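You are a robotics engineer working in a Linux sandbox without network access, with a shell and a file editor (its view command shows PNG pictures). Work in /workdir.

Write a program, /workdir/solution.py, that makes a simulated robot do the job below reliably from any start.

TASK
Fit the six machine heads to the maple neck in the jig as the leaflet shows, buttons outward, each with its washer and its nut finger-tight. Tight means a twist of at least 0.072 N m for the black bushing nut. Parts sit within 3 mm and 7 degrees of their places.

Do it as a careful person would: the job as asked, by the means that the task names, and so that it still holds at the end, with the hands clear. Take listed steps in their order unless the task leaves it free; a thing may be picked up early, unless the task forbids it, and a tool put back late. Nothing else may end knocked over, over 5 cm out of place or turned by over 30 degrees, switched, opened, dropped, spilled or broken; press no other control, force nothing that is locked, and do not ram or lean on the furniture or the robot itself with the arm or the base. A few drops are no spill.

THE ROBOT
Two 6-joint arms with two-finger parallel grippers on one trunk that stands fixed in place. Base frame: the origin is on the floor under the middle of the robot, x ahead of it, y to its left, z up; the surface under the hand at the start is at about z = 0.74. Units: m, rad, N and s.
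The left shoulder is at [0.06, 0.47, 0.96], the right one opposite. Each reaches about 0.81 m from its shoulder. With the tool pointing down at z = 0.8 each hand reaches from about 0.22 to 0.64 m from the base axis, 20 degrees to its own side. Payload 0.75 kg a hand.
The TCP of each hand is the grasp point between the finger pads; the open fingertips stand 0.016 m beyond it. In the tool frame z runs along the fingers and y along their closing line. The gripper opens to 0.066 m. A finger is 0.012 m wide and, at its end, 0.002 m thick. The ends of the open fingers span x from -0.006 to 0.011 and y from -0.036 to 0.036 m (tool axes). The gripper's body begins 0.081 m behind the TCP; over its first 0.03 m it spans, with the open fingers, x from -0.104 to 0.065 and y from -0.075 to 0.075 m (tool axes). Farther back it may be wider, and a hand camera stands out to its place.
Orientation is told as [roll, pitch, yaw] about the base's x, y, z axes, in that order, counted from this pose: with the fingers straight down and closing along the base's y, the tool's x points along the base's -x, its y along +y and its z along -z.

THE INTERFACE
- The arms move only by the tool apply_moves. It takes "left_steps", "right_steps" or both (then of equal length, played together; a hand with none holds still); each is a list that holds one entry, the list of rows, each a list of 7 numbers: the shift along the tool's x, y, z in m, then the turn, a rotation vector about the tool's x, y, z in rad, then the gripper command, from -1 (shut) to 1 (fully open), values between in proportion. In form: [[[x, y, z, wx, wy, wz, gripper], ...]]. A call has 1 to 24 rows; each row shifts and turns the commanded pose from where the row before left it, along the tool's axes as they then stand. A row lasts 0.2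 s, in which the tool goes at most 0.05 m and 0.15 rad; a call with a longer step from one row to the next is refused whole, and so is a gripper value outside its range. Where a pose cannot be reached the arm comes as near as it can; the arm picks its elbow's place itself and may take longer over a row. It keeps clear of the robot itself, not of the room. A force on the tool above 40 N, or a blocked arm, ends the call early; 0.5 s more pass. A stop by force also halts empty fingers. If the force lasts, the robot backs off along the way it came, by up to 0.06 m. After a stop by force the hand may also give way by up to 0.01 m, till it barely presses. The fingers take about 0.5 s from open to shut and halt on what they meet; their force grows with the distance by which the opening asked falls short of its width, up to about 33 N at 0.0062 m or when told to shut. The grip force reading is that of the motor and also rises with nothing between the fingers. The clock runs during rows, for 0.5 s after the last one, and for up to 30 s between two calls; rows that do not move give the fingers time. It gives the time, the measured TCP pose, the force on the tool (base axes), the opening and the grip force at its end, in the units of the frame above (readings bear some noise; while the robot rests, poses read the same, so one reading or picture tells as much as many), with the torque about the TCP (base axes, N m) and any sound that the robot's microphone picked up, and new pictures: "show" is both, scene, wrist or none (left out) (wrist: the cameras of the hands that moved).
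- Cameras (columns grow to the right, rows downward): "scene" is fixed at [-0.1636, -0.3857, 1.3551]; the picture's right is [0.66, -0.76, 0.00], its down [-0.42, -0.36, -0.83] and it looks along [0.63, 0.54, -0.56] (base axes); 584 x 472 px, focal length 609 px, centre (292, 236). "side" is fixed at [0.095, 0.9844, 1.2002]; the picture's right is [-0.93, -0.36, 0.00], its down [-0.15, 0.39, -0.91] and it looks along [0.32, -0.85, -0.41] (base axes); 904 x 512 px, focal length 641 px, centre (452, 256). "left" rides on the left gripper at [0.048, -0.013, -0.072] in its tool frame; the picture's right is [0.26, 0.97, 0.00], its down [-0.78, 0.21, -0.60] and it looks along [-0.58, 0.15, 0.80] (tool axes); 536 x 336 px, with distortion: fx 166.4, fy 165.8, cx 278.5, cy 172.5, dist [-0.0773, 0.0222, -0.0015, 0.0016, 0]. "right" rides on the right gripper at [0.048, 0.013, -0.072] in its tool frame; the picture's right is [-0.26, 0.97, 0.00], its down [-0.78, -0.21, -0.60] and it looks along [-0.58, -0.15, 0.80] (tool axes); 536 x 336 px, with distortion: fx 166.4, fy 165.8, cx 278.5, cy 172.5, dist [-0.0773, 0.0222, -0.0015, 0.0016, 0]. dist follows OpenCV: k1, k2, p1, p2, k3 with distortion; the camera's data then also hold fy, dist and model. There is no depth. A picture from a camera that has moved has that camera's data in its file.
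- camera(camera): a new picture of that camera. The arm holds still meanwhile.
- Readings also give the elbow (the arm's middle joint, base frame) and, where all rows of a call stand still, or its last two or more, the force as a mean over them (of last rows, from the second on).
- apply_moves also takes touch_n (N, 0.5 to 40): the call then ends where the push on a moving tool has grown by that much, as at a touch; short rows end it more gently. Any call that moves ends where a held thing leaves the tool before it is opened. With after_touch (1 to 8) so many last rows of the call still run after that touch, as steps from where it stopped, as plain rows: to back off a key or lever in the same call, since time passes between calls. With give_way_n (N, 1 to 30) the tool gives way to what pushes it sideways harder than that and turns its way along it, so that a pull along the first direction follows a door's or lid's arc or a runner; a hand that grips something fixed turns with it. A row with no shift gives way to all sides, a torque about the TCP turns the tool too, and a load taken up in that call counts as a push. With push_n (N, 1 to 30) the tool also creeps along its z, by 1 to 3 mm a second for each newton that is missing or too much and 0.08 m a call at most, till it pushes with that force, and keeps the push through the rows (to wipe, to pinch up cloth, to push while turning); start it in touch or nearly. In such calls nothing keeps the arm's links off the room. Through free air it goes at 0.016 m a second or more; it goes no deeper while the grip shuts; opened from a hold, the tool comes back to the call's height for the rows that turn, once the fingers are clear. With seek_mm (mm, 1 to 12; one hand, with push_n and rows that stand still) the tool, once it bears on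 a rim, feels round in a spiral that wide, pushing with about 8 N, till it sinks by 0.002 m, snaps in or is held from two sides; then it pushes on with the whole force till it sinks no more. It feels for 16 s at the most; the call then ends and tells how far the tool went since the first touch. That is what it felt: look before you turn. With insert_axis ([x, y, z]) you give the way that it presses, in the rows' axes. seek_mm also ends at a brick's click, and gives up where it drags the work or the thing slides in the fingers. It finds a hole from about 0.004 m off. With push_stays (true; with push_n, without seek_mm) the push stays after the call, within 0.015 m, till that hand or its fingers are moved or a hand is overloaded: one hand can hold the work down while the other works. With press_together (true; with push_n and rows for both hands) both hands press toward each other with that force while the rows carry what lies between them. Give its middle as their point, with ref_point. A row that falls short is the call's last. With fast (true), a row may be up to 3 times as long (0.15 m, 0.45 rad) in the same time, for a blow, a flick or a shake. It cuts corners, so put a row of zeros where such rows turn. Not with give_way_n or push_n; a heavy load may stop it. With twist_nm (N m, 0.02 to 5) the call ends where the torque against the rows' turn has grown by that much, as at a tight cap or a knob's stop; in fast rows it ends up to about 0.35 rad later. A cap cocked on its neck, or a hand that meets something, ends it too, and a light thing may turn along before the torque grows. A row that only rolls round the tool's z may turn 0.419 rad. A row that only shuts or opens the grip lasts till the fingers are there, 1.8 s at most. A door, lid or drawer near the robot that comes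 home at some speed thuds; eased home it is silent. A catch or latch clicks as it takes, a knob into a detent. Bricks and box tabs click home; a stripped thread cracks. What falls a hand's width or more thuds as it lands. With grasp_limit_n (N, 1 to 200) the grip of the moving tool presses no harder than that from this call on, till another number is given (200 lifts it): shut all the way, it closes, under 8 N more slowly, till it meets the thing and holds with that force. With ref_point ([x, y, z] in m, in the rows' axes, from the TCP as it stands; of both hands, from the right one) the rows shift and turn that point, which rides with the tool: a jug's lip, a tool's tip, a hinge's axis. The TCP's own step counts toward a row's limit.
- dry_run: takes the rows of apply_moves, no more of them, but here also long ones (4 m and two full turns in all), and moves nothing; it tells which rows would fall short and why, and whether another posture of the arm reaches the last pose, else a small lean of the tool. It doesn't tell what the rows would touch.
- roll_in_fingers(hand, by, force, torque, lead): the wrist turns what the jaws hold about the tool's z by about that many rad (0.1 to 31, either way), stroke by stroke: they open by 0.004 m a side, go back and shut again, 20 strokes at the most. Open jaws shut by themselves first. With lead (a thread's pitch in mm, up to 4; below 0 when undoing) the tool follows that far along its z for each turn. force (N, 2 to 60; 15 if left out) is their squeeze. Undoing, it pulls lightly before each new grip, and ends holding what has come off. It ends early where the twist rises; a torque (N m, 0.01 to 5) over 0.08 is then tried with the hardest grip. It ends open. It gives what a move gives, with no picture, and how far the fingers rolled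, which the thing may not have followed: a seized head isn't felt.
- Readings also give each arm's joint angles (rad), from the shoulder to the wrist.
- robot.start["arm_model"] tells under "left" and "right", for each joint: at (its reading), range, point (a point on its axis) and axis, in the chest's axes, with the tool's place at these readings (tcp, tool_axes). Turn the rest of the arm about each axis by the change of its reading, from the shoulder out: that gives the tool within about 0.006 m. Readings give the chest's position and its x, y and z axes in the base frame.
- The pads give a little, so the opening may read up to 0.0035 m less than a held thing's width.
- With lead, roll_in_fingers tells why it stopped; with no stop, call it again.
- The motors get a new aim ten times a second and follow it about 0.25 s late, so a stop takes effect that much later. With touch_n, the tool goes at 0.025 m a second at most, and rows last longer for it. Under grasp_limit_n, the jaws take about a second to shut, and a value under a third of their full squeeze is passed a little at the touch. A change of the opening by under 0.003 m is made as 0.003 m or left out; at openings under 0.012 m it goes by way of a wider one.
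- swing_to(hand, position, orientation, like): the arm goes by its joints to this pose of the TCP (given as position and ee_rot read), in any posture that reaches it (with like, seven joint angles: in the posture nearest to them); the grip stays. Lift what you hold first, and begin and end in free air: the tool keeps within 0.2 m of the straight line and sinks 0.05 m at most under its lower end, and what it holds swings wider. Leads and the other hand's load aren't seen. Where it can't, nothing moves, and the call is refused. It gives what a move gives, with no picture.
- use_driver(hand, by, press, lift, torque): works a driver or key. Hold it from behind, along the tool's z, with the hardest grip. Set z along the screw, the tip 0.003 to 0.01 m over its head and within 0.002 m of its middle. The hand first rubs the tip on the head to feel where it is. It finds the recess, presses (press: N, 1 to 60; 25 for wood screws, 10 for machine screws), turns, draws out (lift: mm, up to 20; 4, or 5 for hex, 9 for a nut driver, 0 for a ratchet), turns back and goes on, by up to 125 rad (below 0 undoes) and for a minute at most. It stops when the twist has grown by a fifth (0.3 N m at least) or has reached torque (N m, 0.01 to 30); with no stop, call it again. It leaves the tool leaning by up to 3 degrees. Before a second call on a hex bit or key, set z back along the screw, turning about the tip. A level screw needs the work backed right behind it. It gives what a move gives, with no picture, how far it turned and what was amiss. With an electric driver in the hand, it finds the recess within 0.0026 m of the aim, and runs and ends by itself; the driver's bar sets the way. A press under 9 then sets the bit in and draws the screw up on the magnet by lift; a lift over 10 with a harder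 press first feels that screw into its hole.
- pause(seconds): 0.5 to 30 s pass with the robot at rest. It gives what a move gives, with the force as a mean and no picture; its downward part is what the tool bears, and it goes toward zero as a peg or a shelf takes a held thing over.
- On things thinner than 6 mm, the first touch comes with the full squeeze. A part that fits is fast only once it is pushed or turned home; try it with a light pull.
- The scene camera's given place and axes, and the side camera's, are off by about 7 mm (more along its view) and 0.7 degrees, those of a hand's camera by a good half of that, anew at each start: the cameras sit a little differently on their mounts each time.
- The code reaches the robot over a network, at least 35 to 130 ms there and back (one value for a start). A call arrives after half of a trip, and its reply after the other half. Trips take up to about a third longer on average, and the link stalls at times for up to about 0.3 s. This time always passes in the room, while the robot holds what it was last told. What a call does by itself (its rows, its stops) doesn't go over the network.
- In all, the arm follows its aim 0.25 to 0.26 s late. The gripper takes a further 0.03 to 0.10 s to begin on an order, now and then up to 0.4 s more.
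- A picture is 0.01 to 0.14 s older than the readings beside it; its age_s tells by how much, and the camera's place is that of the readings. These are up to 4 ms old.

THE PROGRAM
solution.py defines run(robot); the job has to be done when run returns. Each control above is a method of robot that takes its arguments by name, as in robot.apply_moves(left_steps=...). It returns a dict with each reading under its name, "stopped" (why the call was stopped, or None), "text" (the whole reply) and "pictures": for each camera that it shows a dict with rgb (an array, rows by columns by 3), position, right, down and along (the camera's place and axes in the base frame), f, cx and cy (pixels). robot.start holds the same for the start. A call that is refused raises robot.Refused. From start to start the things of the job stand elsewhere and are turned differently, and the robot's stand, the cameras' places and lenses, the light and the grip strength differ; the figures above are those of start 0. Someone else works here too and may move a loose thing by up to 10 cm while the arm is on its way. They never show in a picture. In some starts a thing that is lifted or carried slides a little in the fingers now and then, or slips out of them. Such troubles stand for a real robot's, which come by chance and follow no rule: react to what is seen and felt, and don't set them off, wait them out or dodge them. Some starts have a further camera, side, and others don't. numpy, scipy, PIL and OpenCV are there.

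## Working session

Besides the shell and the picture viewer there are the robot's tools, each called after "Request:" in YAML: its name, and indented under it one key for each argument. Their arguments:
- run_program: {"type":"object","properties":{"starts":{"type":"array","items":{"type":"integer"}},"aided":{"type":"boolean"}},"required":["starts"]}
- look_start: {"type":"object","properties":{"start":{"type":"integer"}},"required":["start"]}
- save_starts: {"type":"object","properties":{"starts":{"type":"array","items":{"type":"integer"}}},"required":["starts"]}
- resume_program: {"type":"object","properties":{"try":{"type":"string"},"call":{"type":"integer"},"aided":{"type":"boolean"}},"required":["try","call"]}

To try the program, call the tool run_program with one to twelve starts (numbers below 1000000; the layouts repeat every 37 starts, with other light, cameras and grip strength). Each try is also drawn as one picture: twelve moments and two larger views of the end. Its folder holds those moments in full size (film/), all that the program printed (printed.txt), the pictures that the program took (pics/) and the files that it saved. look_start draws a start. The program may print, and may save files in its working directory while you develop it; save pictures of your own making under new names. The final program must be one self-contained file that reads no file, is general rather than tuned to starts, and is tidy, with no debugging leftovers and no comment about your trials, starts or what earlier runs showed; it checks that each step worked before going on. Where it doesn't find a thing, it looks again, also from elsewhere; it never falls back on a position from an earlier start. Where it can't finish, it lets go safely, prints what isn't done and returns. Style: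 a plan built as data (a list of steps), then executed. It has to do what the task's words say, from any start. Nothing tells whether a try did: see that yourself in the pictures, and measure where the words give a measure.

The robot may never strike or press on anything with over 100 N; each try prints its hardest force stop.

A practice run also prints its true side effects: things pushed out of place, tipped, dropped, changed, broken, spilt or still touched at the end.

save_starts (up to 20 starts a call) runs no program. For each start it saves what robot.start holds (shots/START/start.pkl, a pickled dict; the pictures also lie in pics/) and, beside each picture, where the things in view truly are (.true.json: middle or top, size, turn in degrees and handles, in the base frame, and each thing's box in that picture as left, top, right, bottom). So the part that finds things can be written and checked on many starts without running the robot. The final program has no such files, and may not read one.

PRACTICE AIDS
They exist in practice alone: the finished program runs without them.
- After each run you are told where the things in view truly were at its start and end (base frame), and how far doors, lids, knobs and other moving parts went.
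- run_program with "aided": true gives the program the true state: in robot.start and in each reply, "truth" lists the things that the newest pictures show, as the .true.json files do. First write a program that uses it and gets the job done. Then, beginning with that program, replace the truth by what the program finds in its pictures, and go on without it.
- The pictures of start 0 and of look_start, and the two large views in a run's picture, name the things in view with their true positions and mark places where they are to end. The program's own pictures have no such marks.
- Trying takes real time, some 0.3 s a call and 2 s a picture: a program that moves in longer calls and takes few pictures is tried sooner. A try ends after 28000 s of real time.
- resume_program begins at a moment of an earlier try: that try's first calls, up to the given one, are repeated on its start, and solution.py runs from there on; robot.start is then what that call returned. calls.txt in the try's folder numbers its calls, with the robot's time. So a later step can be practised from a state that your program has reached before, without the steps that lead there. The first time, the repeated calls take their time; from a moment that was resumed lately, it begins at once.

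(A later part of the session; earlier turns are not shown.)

```bash
cd /workdir && for s in 54 46 60; do grep -a -B9 'fingers missed' runs/031_start$s/printed.txt | sed 's/np.float64//g' | grep -a -v '==\|touch' | cut -c1-170; echo; done; cat t91.py
```

```text
[437]   on post washer [0.8, -0.2, 38.5] 16 0.81 ([-22.2, -37.9, 39.8], 105.0, 0)
[437] carry washer 2.2 right 18 22 22 [-163.5, 64.0, 8.1] [-22.0, 0.0, 38.0]
[439]   hover [-0.8, 0.1, 0.0] 0.99 0.95 ([-164.3, 68.1, 8.8], 90.0, 0)
[446]   near [0.2, 0.2, 0.0] 0.84
[447]   gripped 23.5 [4.9, 0.4, -0.6] [5.4, 0.2, -0.5]
[454] looked round [-164.2, 64.3, 8.1] [0, 0, 0] [('nut', [-110.5, 18.0, -0.1], (1.0), ''), ('sher', [-163.6, 3.8, 7.9], (1.0), ''), ('sher', [-163.3, 64.1, 8.6], (1.0), 
fit washer 5: the fingers missed the washer
[454] carry washer 2.2 right 18 22 22 [-163.6, 3.8, 7.9] [-22.0, 0.0, 38.0]
[457]   hover [-0.7, -0.2, 0.0] 0.99 0.98 ([-164.3, 7.1, 8.8], 94.0, 0)
[462]   near [0.3, -0.0, 0.0] 0.87
[463]   gripped 24.6 [4.7, 0.7, -0.3] [5.0, 0.6, -0.2]
[469] looked round [-164.1, 3.6, 8.0] [0, 0, 0] [('nut', [-114.7, -89.1, -0.0], (1.0), ''), ('nut', [-110.4, 17.5, -0.2], (1.0), ''), ('sher', [-163.5, 63.9, 7.5], (1.0),
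fit washer 5: the fingers missed the washer

[408]   pressed 24 315 [-1.6, 0.9, 0.7] [-0.4 -5.1 -3.7] ([-23.4, -36.9, 40.0], 67.0, 0)
[411]   on post washer [0.0, 1.0, 38.4] 0 0.82 ([-23.4, -36.9, 40.0], 67.0, 0)
[411] carry washer 1.3 left 18 300 15 [-86.3, 193.7, 0.4] [-22.0, 0.0, 38.0]
[414]   hover [-0.1, 0.7, -0.0] 0.98 0.98 ([-86.4, 198.4, 1.0], 76.0, 0)
[419]   near [0.3, -0.3, -0.0] 0.93
[420]   gripped 0.0 [5.7, 0.1, 0.2] [3.9, -5.9, 0.3]
[424] looked round [-86.1, 194.1, 0.3] [0, 0, 0] [('nut', [-128.1, 168.4, 0.2], (1.0), ''), ('nut', [-80.5, 235.3, 0.0], (1.0), ''), ('sher', [-90.6, 204.8, 0.0], (1.0), 
fit washer 5: the fingers missed the washer

[530] LOST washer [-96.6, 43.0, 31.7] ([-78.0, 28.6, 1.4], 34.0, 180)
[535] looked round [-96.6, 43.0, 31.7] [0, 0, 0] [('nut', [-108.1, 106.4, -0.3], (1.0), ''), ('nut', [-121.2, 21.9, -0.0], (1.0), ''), ('sher', [-73.4, 26.4, -0.3], (1.0)
[535] carry washer 3.1 right 30 15 0 [-71.1, -76.7, -0.5] [22.0, 42.0, 38.0]
[539]   hover [0.1, -0.2, 0.0] 0.94 0.96 ([-77.1, -74.5, 1.4], 109.0, 0)
[545]   near [0.7, -0.1, 0.0] 0.96
[546]   gripped 0.4 [4.1, -0.0, 1.5] [3.8, 2.4, 2.4]
[550] looked round [-70.3, -77.0, -0.4] [0, 0, 0] [('nut', [-121.7, 22.2, 0.2], (1.0), ''), ('nut', [-113.9, -87.1, 0.2], (1.0), ''), ('nut', [-135.9, -130.7, 0.0], (1.0)
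fit washer 3: the fingers missed the washer
--
[560] carry washer 5.2 right 30 7 7 [-148.0, 141.6, -0.2] [22.0, 42.0, 38.0]
[562]   hover [-2.8, -3.5, -0.0] 0.68 0.67 ([-154.8, 141.4, 1.4], 49.0, 0)
[569]   near [-0.0, 0.4, 0.0] 0.59
[570]   gripped 0.0 [5.4, 0.7, 0.8] [4.1, -2.7, 2.0]
[576] looked round [-150.8, 138.1, -0.2] [0, 0, 0] [('nut', [-107.9, 106.6, -0.2], (1.0), ''), ('nut', [-121.2, 22.5, -0.2], (1.0), ''), ('nut', [-105.9, 195.6, -0.3], (1
fit washer 3: the fingers missed the washer

import re,glob,sys
for d in sorted(glob.glob(f'runs/{sys.argv[1]}_start*')):
    L=open(d+'/printed.txt',errors='ignore').read().split('\n')
    for i,l in enumerate(L):
        if '== tighten' in l:
            j=i+1
            while j<len(L) and '== ' not in L[j]:j+=1
            S=[x for x in L[i+1:j] if re.match(r'\[\d+\]\s+-?\d+\.\d\d ',x)]
            if S and float(S[-1].split()[1])>1.6 or any('not tight' in x for x in L[i:j]):
                print('##',d[5:],l[:40],L[i+1][:50],len(S),'strokes',int(L[j][1:L[j].index(']')])-int(l[1:l.index(']')]),'calls')
                for x in S[-int(sys.argv[2]):]:print('  ',re.sub(r'\] \[[^]]*\] \[[^]]*\] \[',' .. ',x,1)[:170])
                print('   ',[re.sub(r' \(\[.*','',x)[-32:] for x in L[i:j] if 'on post' in x])
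```

```bash
cd /workdir && ls && wc -l src/*.py && cat build.sh smoke.sh
```

```text
__pycache__
build.sh
calls.py
devtools.py
dumpall.py
e1.py
e2.py
e3.py
e4.py
e5.py
e6.py
e7.py
e8.py
ed.py
exp.py
exp028.py
exp029.py
exp030.py
exp031.py
fake.py
geo.py
lib.py
lib0.py
mont.py
names.py
old
ov.py
pics
pr.sh
pv.py
runs
shots
smoke.sh
solution.py
src
src_bak1
src_bak2
src_bak3
src_bak4
src_bak5
src_bak6
src_bak7
src_bak8
start0
t1.py
t10.py
t100.py
t101.py
t102.py
t103.py
t104.py
t105.py
t11.py
t12.py
t13.py
t14.py
t15.py
t16.py
t17.py
t18.py
t19.py
t2.py
t20.py
t21.py
t22.py
t23.py
t24.py
t25.py
t26.py
t27.py
t28.py
t29.py
t3.py
t30.py
t31.py
t32.py
t33.py
t34.py
t35.py
t36.py
t37.py
t38.py
t39.py
t4.py
t40.py
t41.py
t42.py
t43.py
t44.py
t45.py
t46.py
t47.py
t48.py
t49.py
t5.py
t50.py
t51.py
t52.py
t53.py
t54.py
t55.py
t56.py
t57.py
t6.py
t60.py
t61.py
t62.py
t63.py
t64.py
t65.py
t66.py
t7.py
t70.py
t71.py
t72.py
t73.py
t74.py
t75.py
t76.py
t77.py
t78.py
t79.py
t8.py
t80.py
t81.py
t82.py
t83.py
t84.py
t85.py
t86.py
t87.py
t88.py
t89.py
t9.py
t90.py
t91.py
t92.py
t93.py
t94.py
t95.py
t96.py
t9b.py
tr.py
v
   123 src/a_base.py
   288 src/b_arm.py
   229 src/c_view.py
   323 src/d_parts.py
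    86 src/d_partsneck.py
   126 src/e_cell.py
   278 src/f_plan.py
   485 src/g_job.py
   181 src/h_neck.py
   156 src/i_posts.py
    52 src/j_run.py
  2327 total
#!/bin/bash
# build.sh [exp file]: lib.py for offline use; solution.py = lib + devtools + experiment
cd /workdir; cat src/*.py devtools.py > lib.py
if [ -n "$1" ]; then cat lib.py $1 > solution.py; else cat src/*.py > solution.py; fi
python3 -m py_compile solution.py
#!/bin/bash
# plays the logged replies of a run's beginning into solution.py
mkdir -p /tmp/smoke; cd /tmp/smoke; python3 - <<PY
import runpy,pickle
def read_log(path):
    out=[]
    with open(path+'/log.pkl','rb') as f:
        while len(out)<${2:-70}:
            try: out.append(pickle.load(f))
            except EOFError: break
    return out
class R:
    class Refused(Exception):pass
    def __init__(s):s.L=read_log('/workdir/runs/${1:-010_start0}');s.start=s.L[0][2];s.n=0
    def apply_moves(s,**kw):
        s.k=getattr(s,'k',0)+1
        if s.k>400:raise SystemExit('enough')
        if not kw.get('show'):return dict(s.L[s.n][2],stopped=None)
        side='left' if 'left_steps' in kw else 'right'
        while True:
            s.n+=1
            if s.n>=len(s.L):raise SystemExit('end of log')
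            if side in (s.L[s.n][2].get('pictures') or {}):return s.L[s.n][2]
runpy.run_path('/workdir/solution.py')['run'](R())
PY
```

```bash
cd /workdir && cp -r src src_bak9 && cat fake.py && cat exp.py && cat devtools.py
```

```text
"""control-flow smoke test with an ideal robot and ideal perception"""
import lib
from lib import *
from scipy.spatial.transform import Rotation
S=pickle.load(open('shots/0/start.pkl','rb'))
class Fake:
    class Refused(Exception):pass
    def __init__(s):
        s.start=S;s.arms={k:Arm(FakeRobot(S),k) for k in('left','right')};s.cmd={k:a.forward(a.q+a.lead) for k,a in s.arms.items()};s.last=dict(S);s.t=0;s.n=0;s.pics=0;s.want=.013
    def apply_moves(s,show=None,grasp_limit_n=None,**kw):
        r=dict(s.last);r['stopped']=None;r['pictures']={};s.n+=1
        for k,a in s.arms.items():
            rows=kw.get(k+'_steps')
            if rows:
                assert 1<=len(rows[0])<=24;before=s.cmd[k][2,3]
                for row in rows[0]:
                    assert np.linalg.norm(row[:3])<=.05 and np.linalg.norm(row[3:6])<=.15 and -1<=row[6]<=1,row
                    s.cmd[k]=s.cmd[k]@twist(np.array(row[:6]))
                s.t+=.2*len(rows[0])+.6
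                aim=a.backward(s.cmd[k]);aim=a.q+wrap(aim-a.q);J=s.job.arms[k=='right'];d,f=J.dead_band(a.q);q=np.clip(a.q,aim-d-f,aim-d+f)
                g=sys._getframe()
                while g:
                    if g.f_code.co_name=='touch_down':
                        p=J.pose_at(q);z=g.f_locals['goal'][2,3]
                        if p[2,3]<z:q=J.joints_for(shifted(p,(z-p[2,3])*UP))
                    if g.f_code.co_name in('start_nut','stroke_nut') and any(k in g.f_locals for k in('where','widths')):
                        p=J.pose_at(q);z=J.pose[2,3]
                        if p[2,3]<z and z<.05:q=J.joints_for(shifted(p,(z-p[2,3])*UP))
                    g=g.f_back
                a.q=q;T=a.forward(a.q)
                r[k+'_position']=T[:3,3].tolist();r[k+'_ee_rot']=Rotation.from_matrix(T[:3,:3]@FINGERS_DOWN).as_euler('xyz').tolist()
                q=np.zeros(7);q[JOINTS]=a.q;r[k+'_joint angles']=q.tolist();w=(row[6]+1)/2*.066
                r[k+'_gripper_width']=w if w>0 else s.width()
                if show:r['pictures'][k]=S['pictures'][k];s.pics+=1
        s.last=r;return r
    def width(s):
        f=sys._getframe()
        while f:
            n=f.f_code.co_name
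            if n=='pick_up':s.want=f.f_locals['grip'].width
            if n=='grasp_neck':s.want=.045
            if n=='stroke_nut':
                L=f.f_locals;return .0132+.001*(L['nut'].place[2]<.0403 and 'end' in L)
            f=f.f_back
        return s.want
def fake_job(jig,neck,parts):
    R=Fake();lib.ROBOT[0]=R;j=R.job=Job(R)
    for a in j.arms:a.base=frame([-jig[0],-jig[1],-.74])
    lib.fit_part=lambda views,part,*a,**k:Part(part.kind,part.pose,1.0,part.floor)
    lib.seek=lambda view,part,*a,**k:(1.,part.pose)
    lib.fit_plate=lambda *a,**k:None
    lib.fit_neck=lambda v,pose,s:Part(NECK,pose,1.)
    lib.likeness=lambda v,p,h:-np.linalg.norm(p.place-(v.tips@j.hand[2])[:3,3])
    lib.spot_neck=lambda *a:(1.,neck if j.neck is None else frame(j.neck.place*[1,1,0],rot_z(j.neck.yaw)))
    j.before=[];lib.find_parts=lambda *a:list(j.before or j.loose or parts)
    def look_round(place):
        j.before=list(j.loose)
        for p in j.before:
            if p.kind is HEAD and not p.leans:p.pose=frame(p.place*[1,1,0],rot_z(p.yaw))
        Job.look_round(j,place);j.before=[]
    def drag(start,way,ground):
        Job.drag(j,start,way,ground)
        p=min(j.loose,key=lambda p:apart(p.place,start))
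        if apart(p.place,start)<.03:p.pose=shifted(p.pose if p.kind is HEAD else frame(p.place*[1,1,0]),way)
        else:
            tip=apply(j.neck.pose,[0,NECK_TIP,0]);j.neck.pose=lying(tip,apply(j.neck.pose,[0,.5,0])+way,NECK_TIP)
    def let_go(pose):
        true=j.carried();part=Job.let_go(j,pose)
        if true[2,2]<.7:part.pose=true
        return part
    j.look_round,j.drag,j.let_go=look_round,drag,let_go
    return R,j
def drive(R,j,plan,extra=None):
    at=lib.attempt
    def attempt(job,what,*a):
        print('==',what,R.n,round(R.t),R.pics,round(time.process_time()))
        if extra:extra(what)
        return at(job,what,*a)
    lib.attempt=attempt
    try:print('UNDONE',[s.what for s in carry_out(j,plan)])
    finally:lib.attempt=at
    j.stand_clear();print('== end',R.n,round(R.t),R.pics)
if __name__=='__main__':
    d=pickle.load(open('runs/010_start0/surveyed.pkl','rb'));K={k.name:k for k in(HEAD,WASHER,NUT)}
    parts=[Part(K[k],p) for k,p in d['loose']]
    W=[p for p in parts if p.kind is WASHER];W[0].pose=frame([-.165,-.05,.008]);W[0].floor=.008;W[1].pose=frame([-.156,.05,.005],rot_y(.6))
    H=[p for p in parts if p.kind is HEAD]
    for k in range(3):H[k].pose=resting(HEAD,rot_z(2.1*k)@TUMBLES[HEAD.name][k],H[k].place)
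    R,j=fake_job((.463,-.045),frame([.128,-.014,0]),parts)
    def extra(what):
        if what=='fit washer 6':
            j.fetch(NUT,frame(POSTS[0]+NUT_SEAT*UP),j.post_costs(NUT,0,NUT_SEAT));j.recover()
    drive(R,j,PLAN[2:],extra)
_run=run
def run(robot):
    global attempt,log
    at,plain,began=attempt,log,time.time()
    def log(*a):
        plain(*a)
        if time.time()-began>8200:raise RuntimeError('real time is up')
    def attempt(job,what,*a):
        n=ROBOT[0].n
        if not what.startswith('seat') or len(job.fitted)<int(what[-1]):log('==',what,round(ROBOT[0].last['t']),'real',round(time.time()-began))
        ok=at(job,what,*a)
        if ROBOT[0].n>n:save_state(job,f'state{ROBOT[0].n}',quiet=True)
        return ok
    try:_run(record(robot))
    except Exception:traceback.print_exc(file=sys.stdout)
    plain('cpu',round(time.process_time()))
    print(' '*2000+'.')
from scipy.optimize import least_squares
import pickle, time, os, sys, traceback
np.set_printoptions(precision=1, suppress=True, linewidth=200)
class FakeRobot:
    def __init__(self, start): self.start = start
def mm(v): return np.round(np.asarray(v) * 1000, 1).tolist()
def dump_view(v): return dict(rgb=v.rgb.astype(np.uint8), focal=v.focal, centre=v.centre, dist=v.dist, side=v.arm.side, q=v.q, width=v.width, pose=v.pose, tips=v.tips)
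def load_view(d, arms=None):
    v = View.__new__(View); v.__dict__.update(d); v.arm = arms[d['side']] if arms else None; return v
class Recorder:
    """wraps the robot, logs every call and reply"""
    def __init__(self, robot):
        self._r, self.start, self.Refused, self.n, self.last = robot, robot.start, robot.Refused, 0, robot.start
        self._f = open('log.pkl', 'wb'); pickle.dump(('start', {}, dict(robot.start)), self._f)
    def __getattr__(self, name):
        def call(**kw):
            r = getattr(self._r, name)(**kw); self.n += 1; self.last = r; self.kw = kw; r['real'] = time.time()
            pickle.dump((name, kw, dict(r)), self._f); self._f.flush(); return r
        return call
def read_log(path):
    out = []
    with open(path + '/log.pkl', 'rb') as f:
        while True:
            try: out.append(pickle.load(f))
            except EOFError: return out
class Replay:
    class Refused(Exception): pass
    def __init__(self, path):
        self.log = read_log(path); self.last = self.start = self.log[0][2]; self.n = 0
    def __getattr__(self, name):
        def call(**kw):
            self.n += 1
            if self.n >= len(self.log): raise SystemExit('end of log')
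            assert self.log[self.n][0] == name, (self.n, name)
            self.last = self.log[self.n][2]; return self.last
        return call
def things(reply):
    T = reply['truth']; return T['things'] if isinstance(T, dict) else T
def dev_cell(robot, cal='/workdir/v/cal0.pkl'):
    c = Cell(robot)
    for a, (e, b) in zip(c.arms, pickle.load(open(cal, 'rb'))): a.errors, a.base = e, b
    return c
def true_of(c, T, word, near):
    t = min((t for t in T if word in t['name']), key=lambda t: np.hypot(*(np.array(t['centre'][:2]) - near)))
    return apply(c.arms[0].base, np.array(t['centre']) + [.0007, .0015, .0008]), t['yaw'] * DEG
ROBOT=[None]
def log(*a): print(f"[{getattr(ROBOT[0],'n',0)}]",*a)
def record(robot):
    if not isinstance(robot,Replay): robot=Recorder(robot)
    ROBOT[0]=robot; return robot
def save_state(job,name,quiet=False):
    d=dict(cal=[(a.errors,a.base,a.lead,a.opening) for a in job.arms],loose=[(p.kind.name,p.pose,p.floor) for p in job.loose],fitted={k:p.pose for k,p in job.fitted.items()},neck=job.neck and job.neck.pose,parked=[a.side for a in job.parked],model=job.robot.start['arm_model'],n=ROBOT[0].n)
    pickle.dump(d,open(name+".pkl","wb"));quiet or log("saved",name)
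def load_state(robot,path):
    d=pickle.load(open(path,'rb'));robot.start.setdefault('arm_model',d['model']);job=Job(robot);K={k.name:k for k in(HEAD,WASHER,NUT)}
    for a,c in zip(job.arms,d['cal']):a.errors,a.base,a.lead,a.opening=c
    job.loose=[Part(K[k],p,0,*f) for k,p,*f in d["loose"]];job.fitted={k:Part(K[k[0]],p) for k,p in d['fitted'].items()};job.neck=None if d['neck'] is None else Part(NECK,d['neck']);job.parked={a for a in job.arms if a.side in d['parked']}
    return job
def run_views(path,state):
    L=read_log(path);d=pickle.load(open(state,'rb'));R=FakeRobot(L[0][2]);R.start.setdefault('arm_model',d['model']);arms={};V={}
    for s,c in zip(('left','right'),d['cal']):
        a=Arm(R,s);a.errors,a.base=c[:2];arms[s]=a
    for n,(name,kw,r) in enumerate(L):
        if n and r.get('pictures') and 'left_position' in r:
            for s in r['pictures']:
                if s in arms: arms[s].read(r);V[n]=View(r['pictures'][s],arms[s])
    return V,L
def draw(view,parts,centre=None,half=40,scale=5,hidden_by=(),trace=None):
    c=view.project(parts[0].place if centre is None else centre).round().astype(int)
    pad=cv2.copyMakeBorder(view.rgb.astype(np.uint8),half*3,half*3,half*3,half*3,cv2.BORDER_CONSTANT);x0,y0=np.clip(c,-half,[536+half,336+half])+half*2
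    im=cv2.resize(pad[y0:y0+2*half,x0:x0+2*half],None,fx=scale,fy=scale,interpolation=cv2.INTER_CUBIC)
    for part,col in zip(parts,[(255,0,0),(0,255,0),(0,0,255),(255,0,255),(0,255,255),(255,255,0)]*3):
        for _,_,px,_ in (trace or outlines)(view,part.kind.pieces,part.pose,hidden_by):
            for p in px: cv2.circle(im,tuple(np.round((p-c+half+.5)*scale-.5).astype(int).tolist()),1,col,-1)
    return im
def tru(arm,word,near,r=None,off=(.0007,.0045,.0003)):
    r=r or arm.reply
    try:T=[t for t in things(r) if word in t['name']]
    except Exception: return None
    if not T:return None
    t=min(T,key=lambda t:np.linalg.norm(apply(arm.base,np.array(t['centre'])+off)-near))
    return mm(apply(arm.base,np.array(t['centre'])+off)),t['yaw'],t['tilt']

def dump_views(views):
    try:
        n=getattr(ROBOT[0],'n',0)
        if isinstance(ROBOT[0],Recorder): pickle.dump([dump_view(v) for v in views],open(f'views{n}.pkl','wb'))
    except Exception as e: print('dump',e)
```

```bash
cd /workdir && cat src/a_base.py src/b_arm.py
```

```text
"""Fit six machine heads, the neck, six washers and six nuts in the jig.

Lengths are in metres and angles in radians. Places are given in the jig's frame: its origin lies on the
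bench under the middle of the white plate, x points away from the robot, y toward the heel rest, z up.
"""
import contextlib
import functools
import itertools
from collections import Counter, namedtuple
from dataclasses import dataclass

import cv2
import numpy as np
from scipy.ndimage import gaussian_filter1d, map_coordinates

MM = 1e-3
DEG = np.pi / 180
UP = np.array([0.0, 0.0, 1.0])
BENCH_Z = 0.74


class Setback(Exception):
    """A step did not work out; it may be tried again."""


# ---------------------------------------------------------------------------------------------- geometry

def rot(vector):
    return cv2.Rodrigues(np.asarray(vector, float))[0]


def rotvec(matrix):
    skew = np.array([matrix[2, 1] - matrix[1, 2], matrix[0, 2] - matrix[2, 0], matrix[1, 0] - matrix[0, 1]]) / 2
    sine, cosine = np.linalg.norm(skew), (np.trace(matrix) - 1) / 2
    if cosine < -0.99:
        return cv2.Rodrigues(np.ascontiguousarray(matrix))[0].ravel()
    return skew if sine < 1e-12 else skew * np.arctan2(sine, cosine) / sine


def rot_y(angle):
    c, s = np.cos(angle), np.sin(angle)
    return np.array([[c, 0, s], [0, 1.0, 0], [-s, 0, c]])


def rot_z(angle):
    c, s = np.cos(angle), np.sin(angle)
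    return np.array([[c, -s, 0], [s, c, 0], [0, 0, 1.0]])


def frame(place=(0, 0, 0), axes=None):
    pose = np.eye(4)
    pose[:3, 3] = place
    if axes is not None:
        pose[:3, :3] = axes
    return pose


def inverse(pose):
    return frame(-pose[:3, :3].T @ pose[:3, 3], pose[:3, :3].T)


def apply(pose, points):
    return np.asarray(points, float) @ pose[:3, :3].T + pose[:3, 3]


def twist(six):
    return frame(six[:3], rot(six[3:6]))


def untwist(pose):
    return np.r_[pose[:3, 3], rotvec(pose[:3, :3])]


def shifted(pose, by):
    return frame(pose[:3, 3] + by, pose[:3, :3])


def at_height(pose, height):
    return frame([*pose[:2, 3], height], pose[:3, :3])


def between(a, b, share):
    turn = rotvec(a[:3, :3].T @ b[:3, :3])
    return frame(a[:3, 3] + share * (b[:3, 3] - a[:3, 3]), a[:3, :3] @ rot(share * turn))


def wrap(angle, period=2 * np.pi):
    return (angle + period / 2) % period - period / 2


def unit(vector):
    return vector / np.linalg.norm(vector, axis=-1, keepdims=True)


def heading_of(vector):
    return np.arctan2(vector[1], vector[0])


def along(heading):
    return np.array([np.cos(heading), np.sin(heading), 0.0])


def apart(a, b):
    return np.hypot(*(a - b)[:2])


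def cheapest(options):
    return min(options, key=lambda option: option[0])


def spiral(radius, turns=3):
    """Level offsets that wind outward to `radius`, eight to a turn."""
    return np.array([radius * (0.1 + 0.9 * share) * along(2 * np.pi * turns * share) for share in np.linspace(0, 1, 8 * turns)])


FINGERS_DOWN = np.diag([-1.0, 1.0, -1.0])


def hand_axes(heading, tilt=0.0):
    """Tool axes with a level closing line and the fingers leaning by `tilt` toward `heading`."""
    return rot_z(heading) @ rot_y(-tilt) @ FINGERS_DOWN


# -------------------------------------------------------------------------------------------------- arms

JOINTS = [0, 1, 3, 4, 5, 6]
UPPER_ARM, FOREARM, WRIST_TO_TCP = np.array([0.05955, 0.0, 0.3]), 0.3, 0.1997
TCP_TO_TIPS = frame([3.3 * MM, 0, 15.7 * MM])
FULL_OPENING = 0.066
LOWEST = np.array([-3.0, -1.7, 0.33, -2.9, -1.75, -2.98])
HIGHEST = np.array([3.0, 1.195, 2.9, 2.9, 2.12, 2.98])
NOTICED = np.array([1.0, 2.0, 2.5, 2.0, 2.0, 2.0]) * 1e-3      # joint steps below this count as standing still
STIFFNESS = np.array([165.0, 165.0, 165.0, 40.0, 40.0, 40.0])  # N m per rad of lead
SHOULDER = np.arange(6) == 1
BENT = 0.62                                                    # with a straighter elbow, readings may be millimetres off


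def wrist_reach(q):
    return abs(0.306 * np.sin(q[1] + 0.196) + FOREARM * np.sin(q[1] + q[2]))


class Arm:
    """One arm: its kinematics, its calibration and closed-loop moves of the point between its fingertips."""

    def __init__(self, robot, side):
        self.robot, self.side = robot, side
        mirror = 1.0 if side == "left" else -1.0
        self.signs = np.array([-mirror, 1, 1, -mirror, 1, -mirror])
        self.shoulder = np.array(robot.start["arm_model"][side]["point"][1]) + robot.start["chest position"]
        view, right = unit(np.array([-0.5765, 0.1532 * mirror, 0.8026])), np.array([0.2568 * mirror, 0.9665, 0])
        right = unit(right - view * (right @ view))
        self.mount = frame([0.048, -0.013 * mirror, -0.072], np.array([right, np.cross(view, right), view]).T)
        self.errors = np.zeros(18)                  # joint zeros, camera mount, shoulder
        self.base = frame([0, 0, -BENCH_Z])         # from the robot's base frame to the jig's
        self.opening, self.load = FULL_OPENING, 0.0
        self.read(robot.start)
        self.lead = self.dead_band(self.q)[0]       # how far the motors' aim is ahead of the readings

    # Kinematics of the readings, in the robot's base frame.

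    def forward(self, q, jacobian=False):
        q = q * self.signs
        waist = rot_z(q[0])
        elbow = self.shoulder + waist @ rot_y(q[1]) @ UPPER_ARM
        forearm = waist @ rot_y(q[1] + q[2])
        wrist = elbow + forearm[:, 2] * FOREARM
        rolled = forearm @ rot_z(q[3])
        axes = rolled @ rot_y(q[4]) @ rot_z(q[5])
        tcp = wrist + axes[:, 2] * WRIST_TO_TCP
        if not jacobian:
            return frame(tcp, axes)
        pins = np.array([UP, waist[:, 1], waist[:, 1], forearm[:, 2], rolled[:, 1], axes[:, 2]]) * self.signs[:, None]
        levers = tcp - np.array([self.shoulder, self.shoulder, elbow, wrist, wrist, wrist])
        return np.vstack([np.cross(pins, levers).T, pins.T])

    def backward(self, tcp):
        wrist = tcp[:3, 3] - tcp[:3, 2] * WRIST_TO_TCP - self.shoulder
        upper, crook = np.linalg.norm(UPPER_ARM), np.arctan2(UPPER_ARM[0], UPPER_ARM[2])
        cosine = (wrist @ wrist - upper ** 2 - FOREARM ** 2) / (2 * upper * FOREARM)
        if abs(cosine) > 1:
            return None
        bend, waist = np.arccos(cosine), heading_of(wrist)
        lift = (np.arctan2(np.hypot(*wrist[:2]), wrist[2]) - crook
                - np.arctan2(FOREARM * np.sin(bend), upper + FOREARM * cosine))
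        rest = (rot_z(waist) @ rot_y(lift + bend + crook)).T @ tcp[:3, :3]
        return self.signs * [waist, lift, bend + crook, np.arctan2(rest[1, 2], rest[0, 2]),
                             np.arccos(np.clip(rest[2, 2], -1, 1)), np.arctan2(rest[2, 1], -rest[2, 0])]

    def read(self, reply):
        self.reply = reply
        roll, pitch, yaw = reply[self.side + "_ee_rot"]
        axes = rot_z(yaw) @ rot_y(pitch) @ rot([roll, 0, 0]) @ FINGERS_DOWN
        q = np.array(reply[self.side + "_joint angles"])[JOINTS]
        rough = self.forward(q)
        miss = np.r_[reply[self.side + "_position"] - rough[:3, 3], rotvec(axes @ rough[:3, :3].T)]
        weights = np.array([10, 10, 10, 1, 1, 1.0])
        system = np.vstack([self.forward(q, True) * weights[:, None], np.eye(6)])
        self.q = q + np.linalg.lstsq(system, np.r_[miss * weights, np.zeros(6)], rcond=None)[0]
        self.width = reply[self.side + "_gripper_width"]

    # Calibrated poses, in the jig's frame.

    def footing(self, errors):
        return frame(self.shoulder) @ twist(errors[12:]) @ frame(-self.shoulder)

    def camera_pose(self, q, errors, base):
        return base @ self.footing(errors) @ self.forward(q + errors[:6]) @ self.mount @ twist(errors[6:12])

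    def pose_at(self, q):
        return self.base @ self.footing(self.errors) @ self.forward(q + self.errors[:6]) @ TCP_TO_TIPS

    @property
    def pose(self):
        return self.pose_at(self.q)

    @property
    def root(self):
        return apply(self.base, self.shoulder)

    def solve(self, pose, slack=0.0):
        """The joint readings that put the fingertips at `pose`, or None where it is out of reach."""
        q = self.backward(inverse(self.base @ self.footing(self.errors)) @ pose @ inverse(TCP_TO_TIPS))
        if q is None:
            return None
        q = wrap(q - self.errors[:6])
        fits = (q >= LOWEST - slack).all() and (q <= HIGHEST + slack).all() and q[4] > 0.12 - slack
        return q if fits else None

    def joints_for(self, pose):
        q = self.solve(pose, slack=0.025)
        if q is None:
            raise Setback(f"the {self.side} hand does not reach {np.round(pose[:3, 3], 3)}")
        return q

    # Moves.

    def dead_band(self, q):
        """The middle and the half width of the range of leads in which friction holds each joint still."""
        reach, load = wrist_reach(q), self.load
        return (np.array([0, -44 * reach - 2.0 * load, -6 - 0.9 * load, 0, -4, 0]) * 1e-3,
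                np.array([2.4, 2.5 + 25 * reach + 0.7 * load, 5.5, 2.6, 3.5, 2.4]) * 1e-3)

    def efforts(self):
        """The torques of the first three motors beyond the arm's own weight, from the force reading."""
        slopes, lever = self.forward(self.q, True), -WRIST_TO_TCP * self.forward(self.q)[:3, 2]
        force = self.reply.get(self.side + "_mean force") if not self.reply.get("stopped") else None
        return (slopes[:3].T + np.cross(slopes[3:].T, lever))[:3] @ (force or self.reply[self.side + "_ft_force"])

    def rows(self, aims):
        grip = 2 * self.opening / FULL_OPENING - 1
        poses = [self.forward(q) for q in [self.q + self.lead, *aims]]
        return [[*map(float, untwist(inverse(a) @ b)), float(grip)] for a, b in zip(poses, poses[1:])]

    def took(self, reply, aim, free):
        """Take in a reply. In free air the joints' dead bands tell how far the aim can be from the readings."""
        before = self.q
        self.read(reply)
        self.lead = aim - self.q
        (droop, friction), moved = self.dead_band(self.q), self.q - before
        if reply["stopped"]:
            self.lead = droop - np.r_[self.efforts() / STIFFNESS[:3], 0, 0, 0] + self.load * np.array([0, 2.0, 0.9, 0, 0, 0]) * 1e-3
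        elif free:
            sliding = np.abs(moved) > 3 * NOTICED
            self.lead += 0.4 * sliding * (droop + friction * np.sign(moved) - self.lead)
            self.lead = np.clip(self.lead, droop - friction - 0.008, droop + friction + 0.008)

    def play(self, aims, free=True, look=False, **options):
        """Send the motors through `aims`, one a row."""
        aims = list(aims)
        while aims:
            batch, aims = aims[:24], aims[24:]
            show = {"show": "wrist"} if look and not aims else {}
            reply = self.robot.apply_moves(**{self.side + "_steps": [self.rows(batch)]}, **show, **options)
            self.took(reply, batch[-1], free)
            if reply["stopped"]:
                raise Setback(f"the {self.side} arm was stopped: {reply['stopped']}")

    def line(self, goals, stride, start=None):
        """Joint readings along straight lines through the fingertip poses `goals`."""
        path = [self.q if start is None else start]
        for goal in goals:
            first, start, last = path[-1], self.pose_at(path[-1]), self.joints_for(goal)
            step = untwist(inverse(start) @ goal)
            count = int(np.ceil(max(np.linalg.norm(step[:3]) / stride, np.linalg.norm(step[3:]) / 0.1, 1e-3)))
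            for share in np.arange(1, count + 1) / count:
                q = self.solve(between(start, goal, share), slack=0.025)
                path.append(first + share * (last - first) if q is None else q)
        return path[1:]

    def arc(self, end, height):
        """Joint readings on the joints' direct way to `end`, kept above `height`."""
        lever, path = np.abs(end - self.q), []
        count = int(np.ceil(max(lever @ [0.6, 0.5, 0.3, 0.15, 0.15, 0] / 0.045, lever[3:].sum() / 0.13, 1e-3)))
        for q in np.linspace(self.q, end, count + 1)[1:]:
            pose = self.pose_at(q)
            raised = self.solve(at_height(pose, max(height, pose[2, 3])))
            path.append(q if raised is None or np.abs(raised - q).max() > 0.8 else raised)
        return path

    def aims_along(self, path, anchor, force=0.0):
        """Aims that lead from the joint readings `anchor` through `path`, each pushed ahead by the friction to be met.

        With a `force`, the shoulder bears down with it while the other joints are braced to stay on the path.
        """
        droop, friction = self.dead_band(anchor)
        aims, push = [], 1.0 * SHOULDER if force else np.clip((self.q + self.lead - anchor - droop) / friction, -1, 1)
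        for q in path:
            moving, (droop, friction) = np.abs(q - anchor) > NOTICED, self.dead_band(q)
            push, anchor = np.where(moving, np.sign(q - anchor), push), np.where(moving, q, anchor)
            aims.append(q + droop + push * friction + self.bracing(q, force))
        return aims

    def bracing(self, q, force):
        return -force * self.forward(q, True)[2] / STIFFNESS if force else 0.0

    def in_rows(self, aims):
        """Keep aims within the joints' ranges and split steps that are too long for one row."""
        rows, last = [], self.q + self.lead
        for aim in aims:
            aim = np.clip(aim, LOWEST - 0.06, HIGHEST + 0.025)
            step = untwist(inverse(self.forward(last)) @ self.forward(aim))
            count = int(max(np.linalg.norm(step[:3]) / 0.045, np.linalg.norm(step[3:]) / 0.135)) + 1
            rows += list(np.linspace(last, aim, count + 1)[1:])
            last = aim
        return rows

    def follow(self, path, rest=0, anchor=None, force=0.0, **options):
        """Go through the joint readings `path`; a downward `force` lasts up to its end."""
        aims = self.aims_along(path, self.q if anchor is None else anchor, force)
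        self.play(self.in_rows(aims + [aims[-1] - self.bracing(path[-1], force)] * max(rest, int(force > 0))), **options)

    def press(self, force, toward=None, **options):
        """Bear down with `force`, and keep it up; in free air the hand sinks by some millimetres."""
        aims = self.aims_along([self.q] if toward is None else self.line([toward], 0.002), self.q, force)
        self.play(self.in_rows(aims + aims[-1:]), free=False, **options)

    def move(self, *goals, stride=0.03, **options):
        self.follow(self.line(goals, stride), **options)

    def hold(self, rows=1, **options):
        self.play([self.q + self.lead] * rows, **options)

    def slopes_at(self, q, point):
        """How the `point` that rides with the hand shifts and turns with each joint, in the jig's axes."""
        slopes = self.forward(q, True)
        slopes = np.vstack([self.base[:3, :3] @ slopes[:3], self.base[:3, :3] @ slopes[3:]])
        slopes[:3] += np.cross(slopes[3:].T, point - apply(self.pose_at(q), -TCP_TO_TIPS[:3, 3])).T
        return slopes

    def nudge(self, effect, miss):
        """Make up for the joint error `miss` as far as its weighted `effect` goes; each joint that moves counts as a risk."""
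        wanted, scatter, options = effect @ miss, np.sum((effect * NOTICED) ** 2, axis=0), []
        for used in map(np.array, itertools.product((False, True), repeat=6)):
            if used.any() and effect[:, used].any(0).all():
                step, part = np.zeros(6), effect[:, used]
                step[used] = np.linalg.solve(part.T @ part + 200 * np.eye(used.sum()), part.T @ wanted)
                options.append((np.sum((wanted - effect @ step) ** 2) + 0.3 * scatter[used].sum(), step))
        step, stuck, (droop, friction) = cheapest(options)[1], self.q, self.dead_band(self.q)
        lead = np.where(step != 0, step + droop + friction * np.sign(step), np.clip(self.lead, droop - 0.5 * friction, droop + 0.5 * friction))
        self.play(self.in_rows([stuck + lead]))
        self.lead -= ((self.q - stuck) * np.sign(step) < 0.3 * np.abs(step)) * np.sign(step) * 0.3 * friction

    def settle(self, goal, across, height, turn, tries):
        """Close in on `goal` until the readings say that the fingertips are there."""
        target = self.joints_for(goal)
        effect = self.slopes_at(target, goal[:3, 3]) / np.array([across, across, height, turn, turn, turn])[:, None]
        for _ in range(tries):
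            if all(np.linalg.norm(miss) < 1 for miss in np.split(effect @ (target - self.q), [2, 3])):
                return
            self.nudge(effect, target - self.q)

    def swoop(self, goal, above, below):
        """From `above` the pose `goal` to `below` it by the shoulder alone, the other joints being lined up first."""
        target = self.joints_for(goal)
        slopes = self.slopes_at(target, goal[:3, 3])
        lever = SHOULDER / slopes[2, 1]
        effect = (slopes - np.outer(slopes[:, 1], slopes[2] / slopes[2, 1])) * ~SHOULDER / np.r_[[0.5 * MM] * 3, [2 * DEG] * 3][:, None]
        self.move(self.pose_at(target + above * lever), stride=0.004)
        for _ in range(6):
            if all(np.linalg.norm(miss) < 1 for miss in np.split(effect @ (target - self.q), [3])):
                break
            self.nudge(effect, target - self.q)
        (droop, friction), drop = self.dead_band(self.q), max(MM, self.pose[2, 3] - goal[2, 3] + below)
        lead = np.where(SHOULDER, droop + friction, np.clip(self.lead, droop - 0.3 * friction, droop + 0.3 * friction))
        log('   swoop', _, mm(self.pose[:3, 3] - goal[:3, 3]), np.round(effect @ (self.q - target), 1)[:2])
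        self.play([self.q + lead - share * drop * lever for share in (0.25, 0.5, 0.75, 1.0)], free=False)

    def stir(self, goal, point, offsets, force=0.0):
        """Bear toward `goal` and slide `point` through level `offsets`, with the two joints of the stiff shoulder held still."""
        target = self.joints_for(goal)
        effect = (self.slopes_at(target, point) / np.array([MM, MM, MM, 0.1, 0.1, 0.02])[:, None])[:, 2:]
        wanted = np.c_[offsets / MM, np.zeros((len(offsets), 3))]
        steps = np.linalg.solve(effect.T @ effect + 20 * np.eye(4), effect.T @ wanted.T).T
        self.follow([target + np.r_[0, 0, step] for step in steps], free=False, anchor=target, force=force)

    def grip(self, opening, force=None, **options):
        self.opening = opening
        if force:
            options["grasp_limit_n"] = force
        self.hold(free=False, **options)
        return self.width

    def look(self):
        """A picture from the hand's camera, taken at rest."""
        self.hold(2, free=False, look=True)
        return self.seen()

    def seen(self):
        return View(self.reply["pictures"][self.side], self)
```

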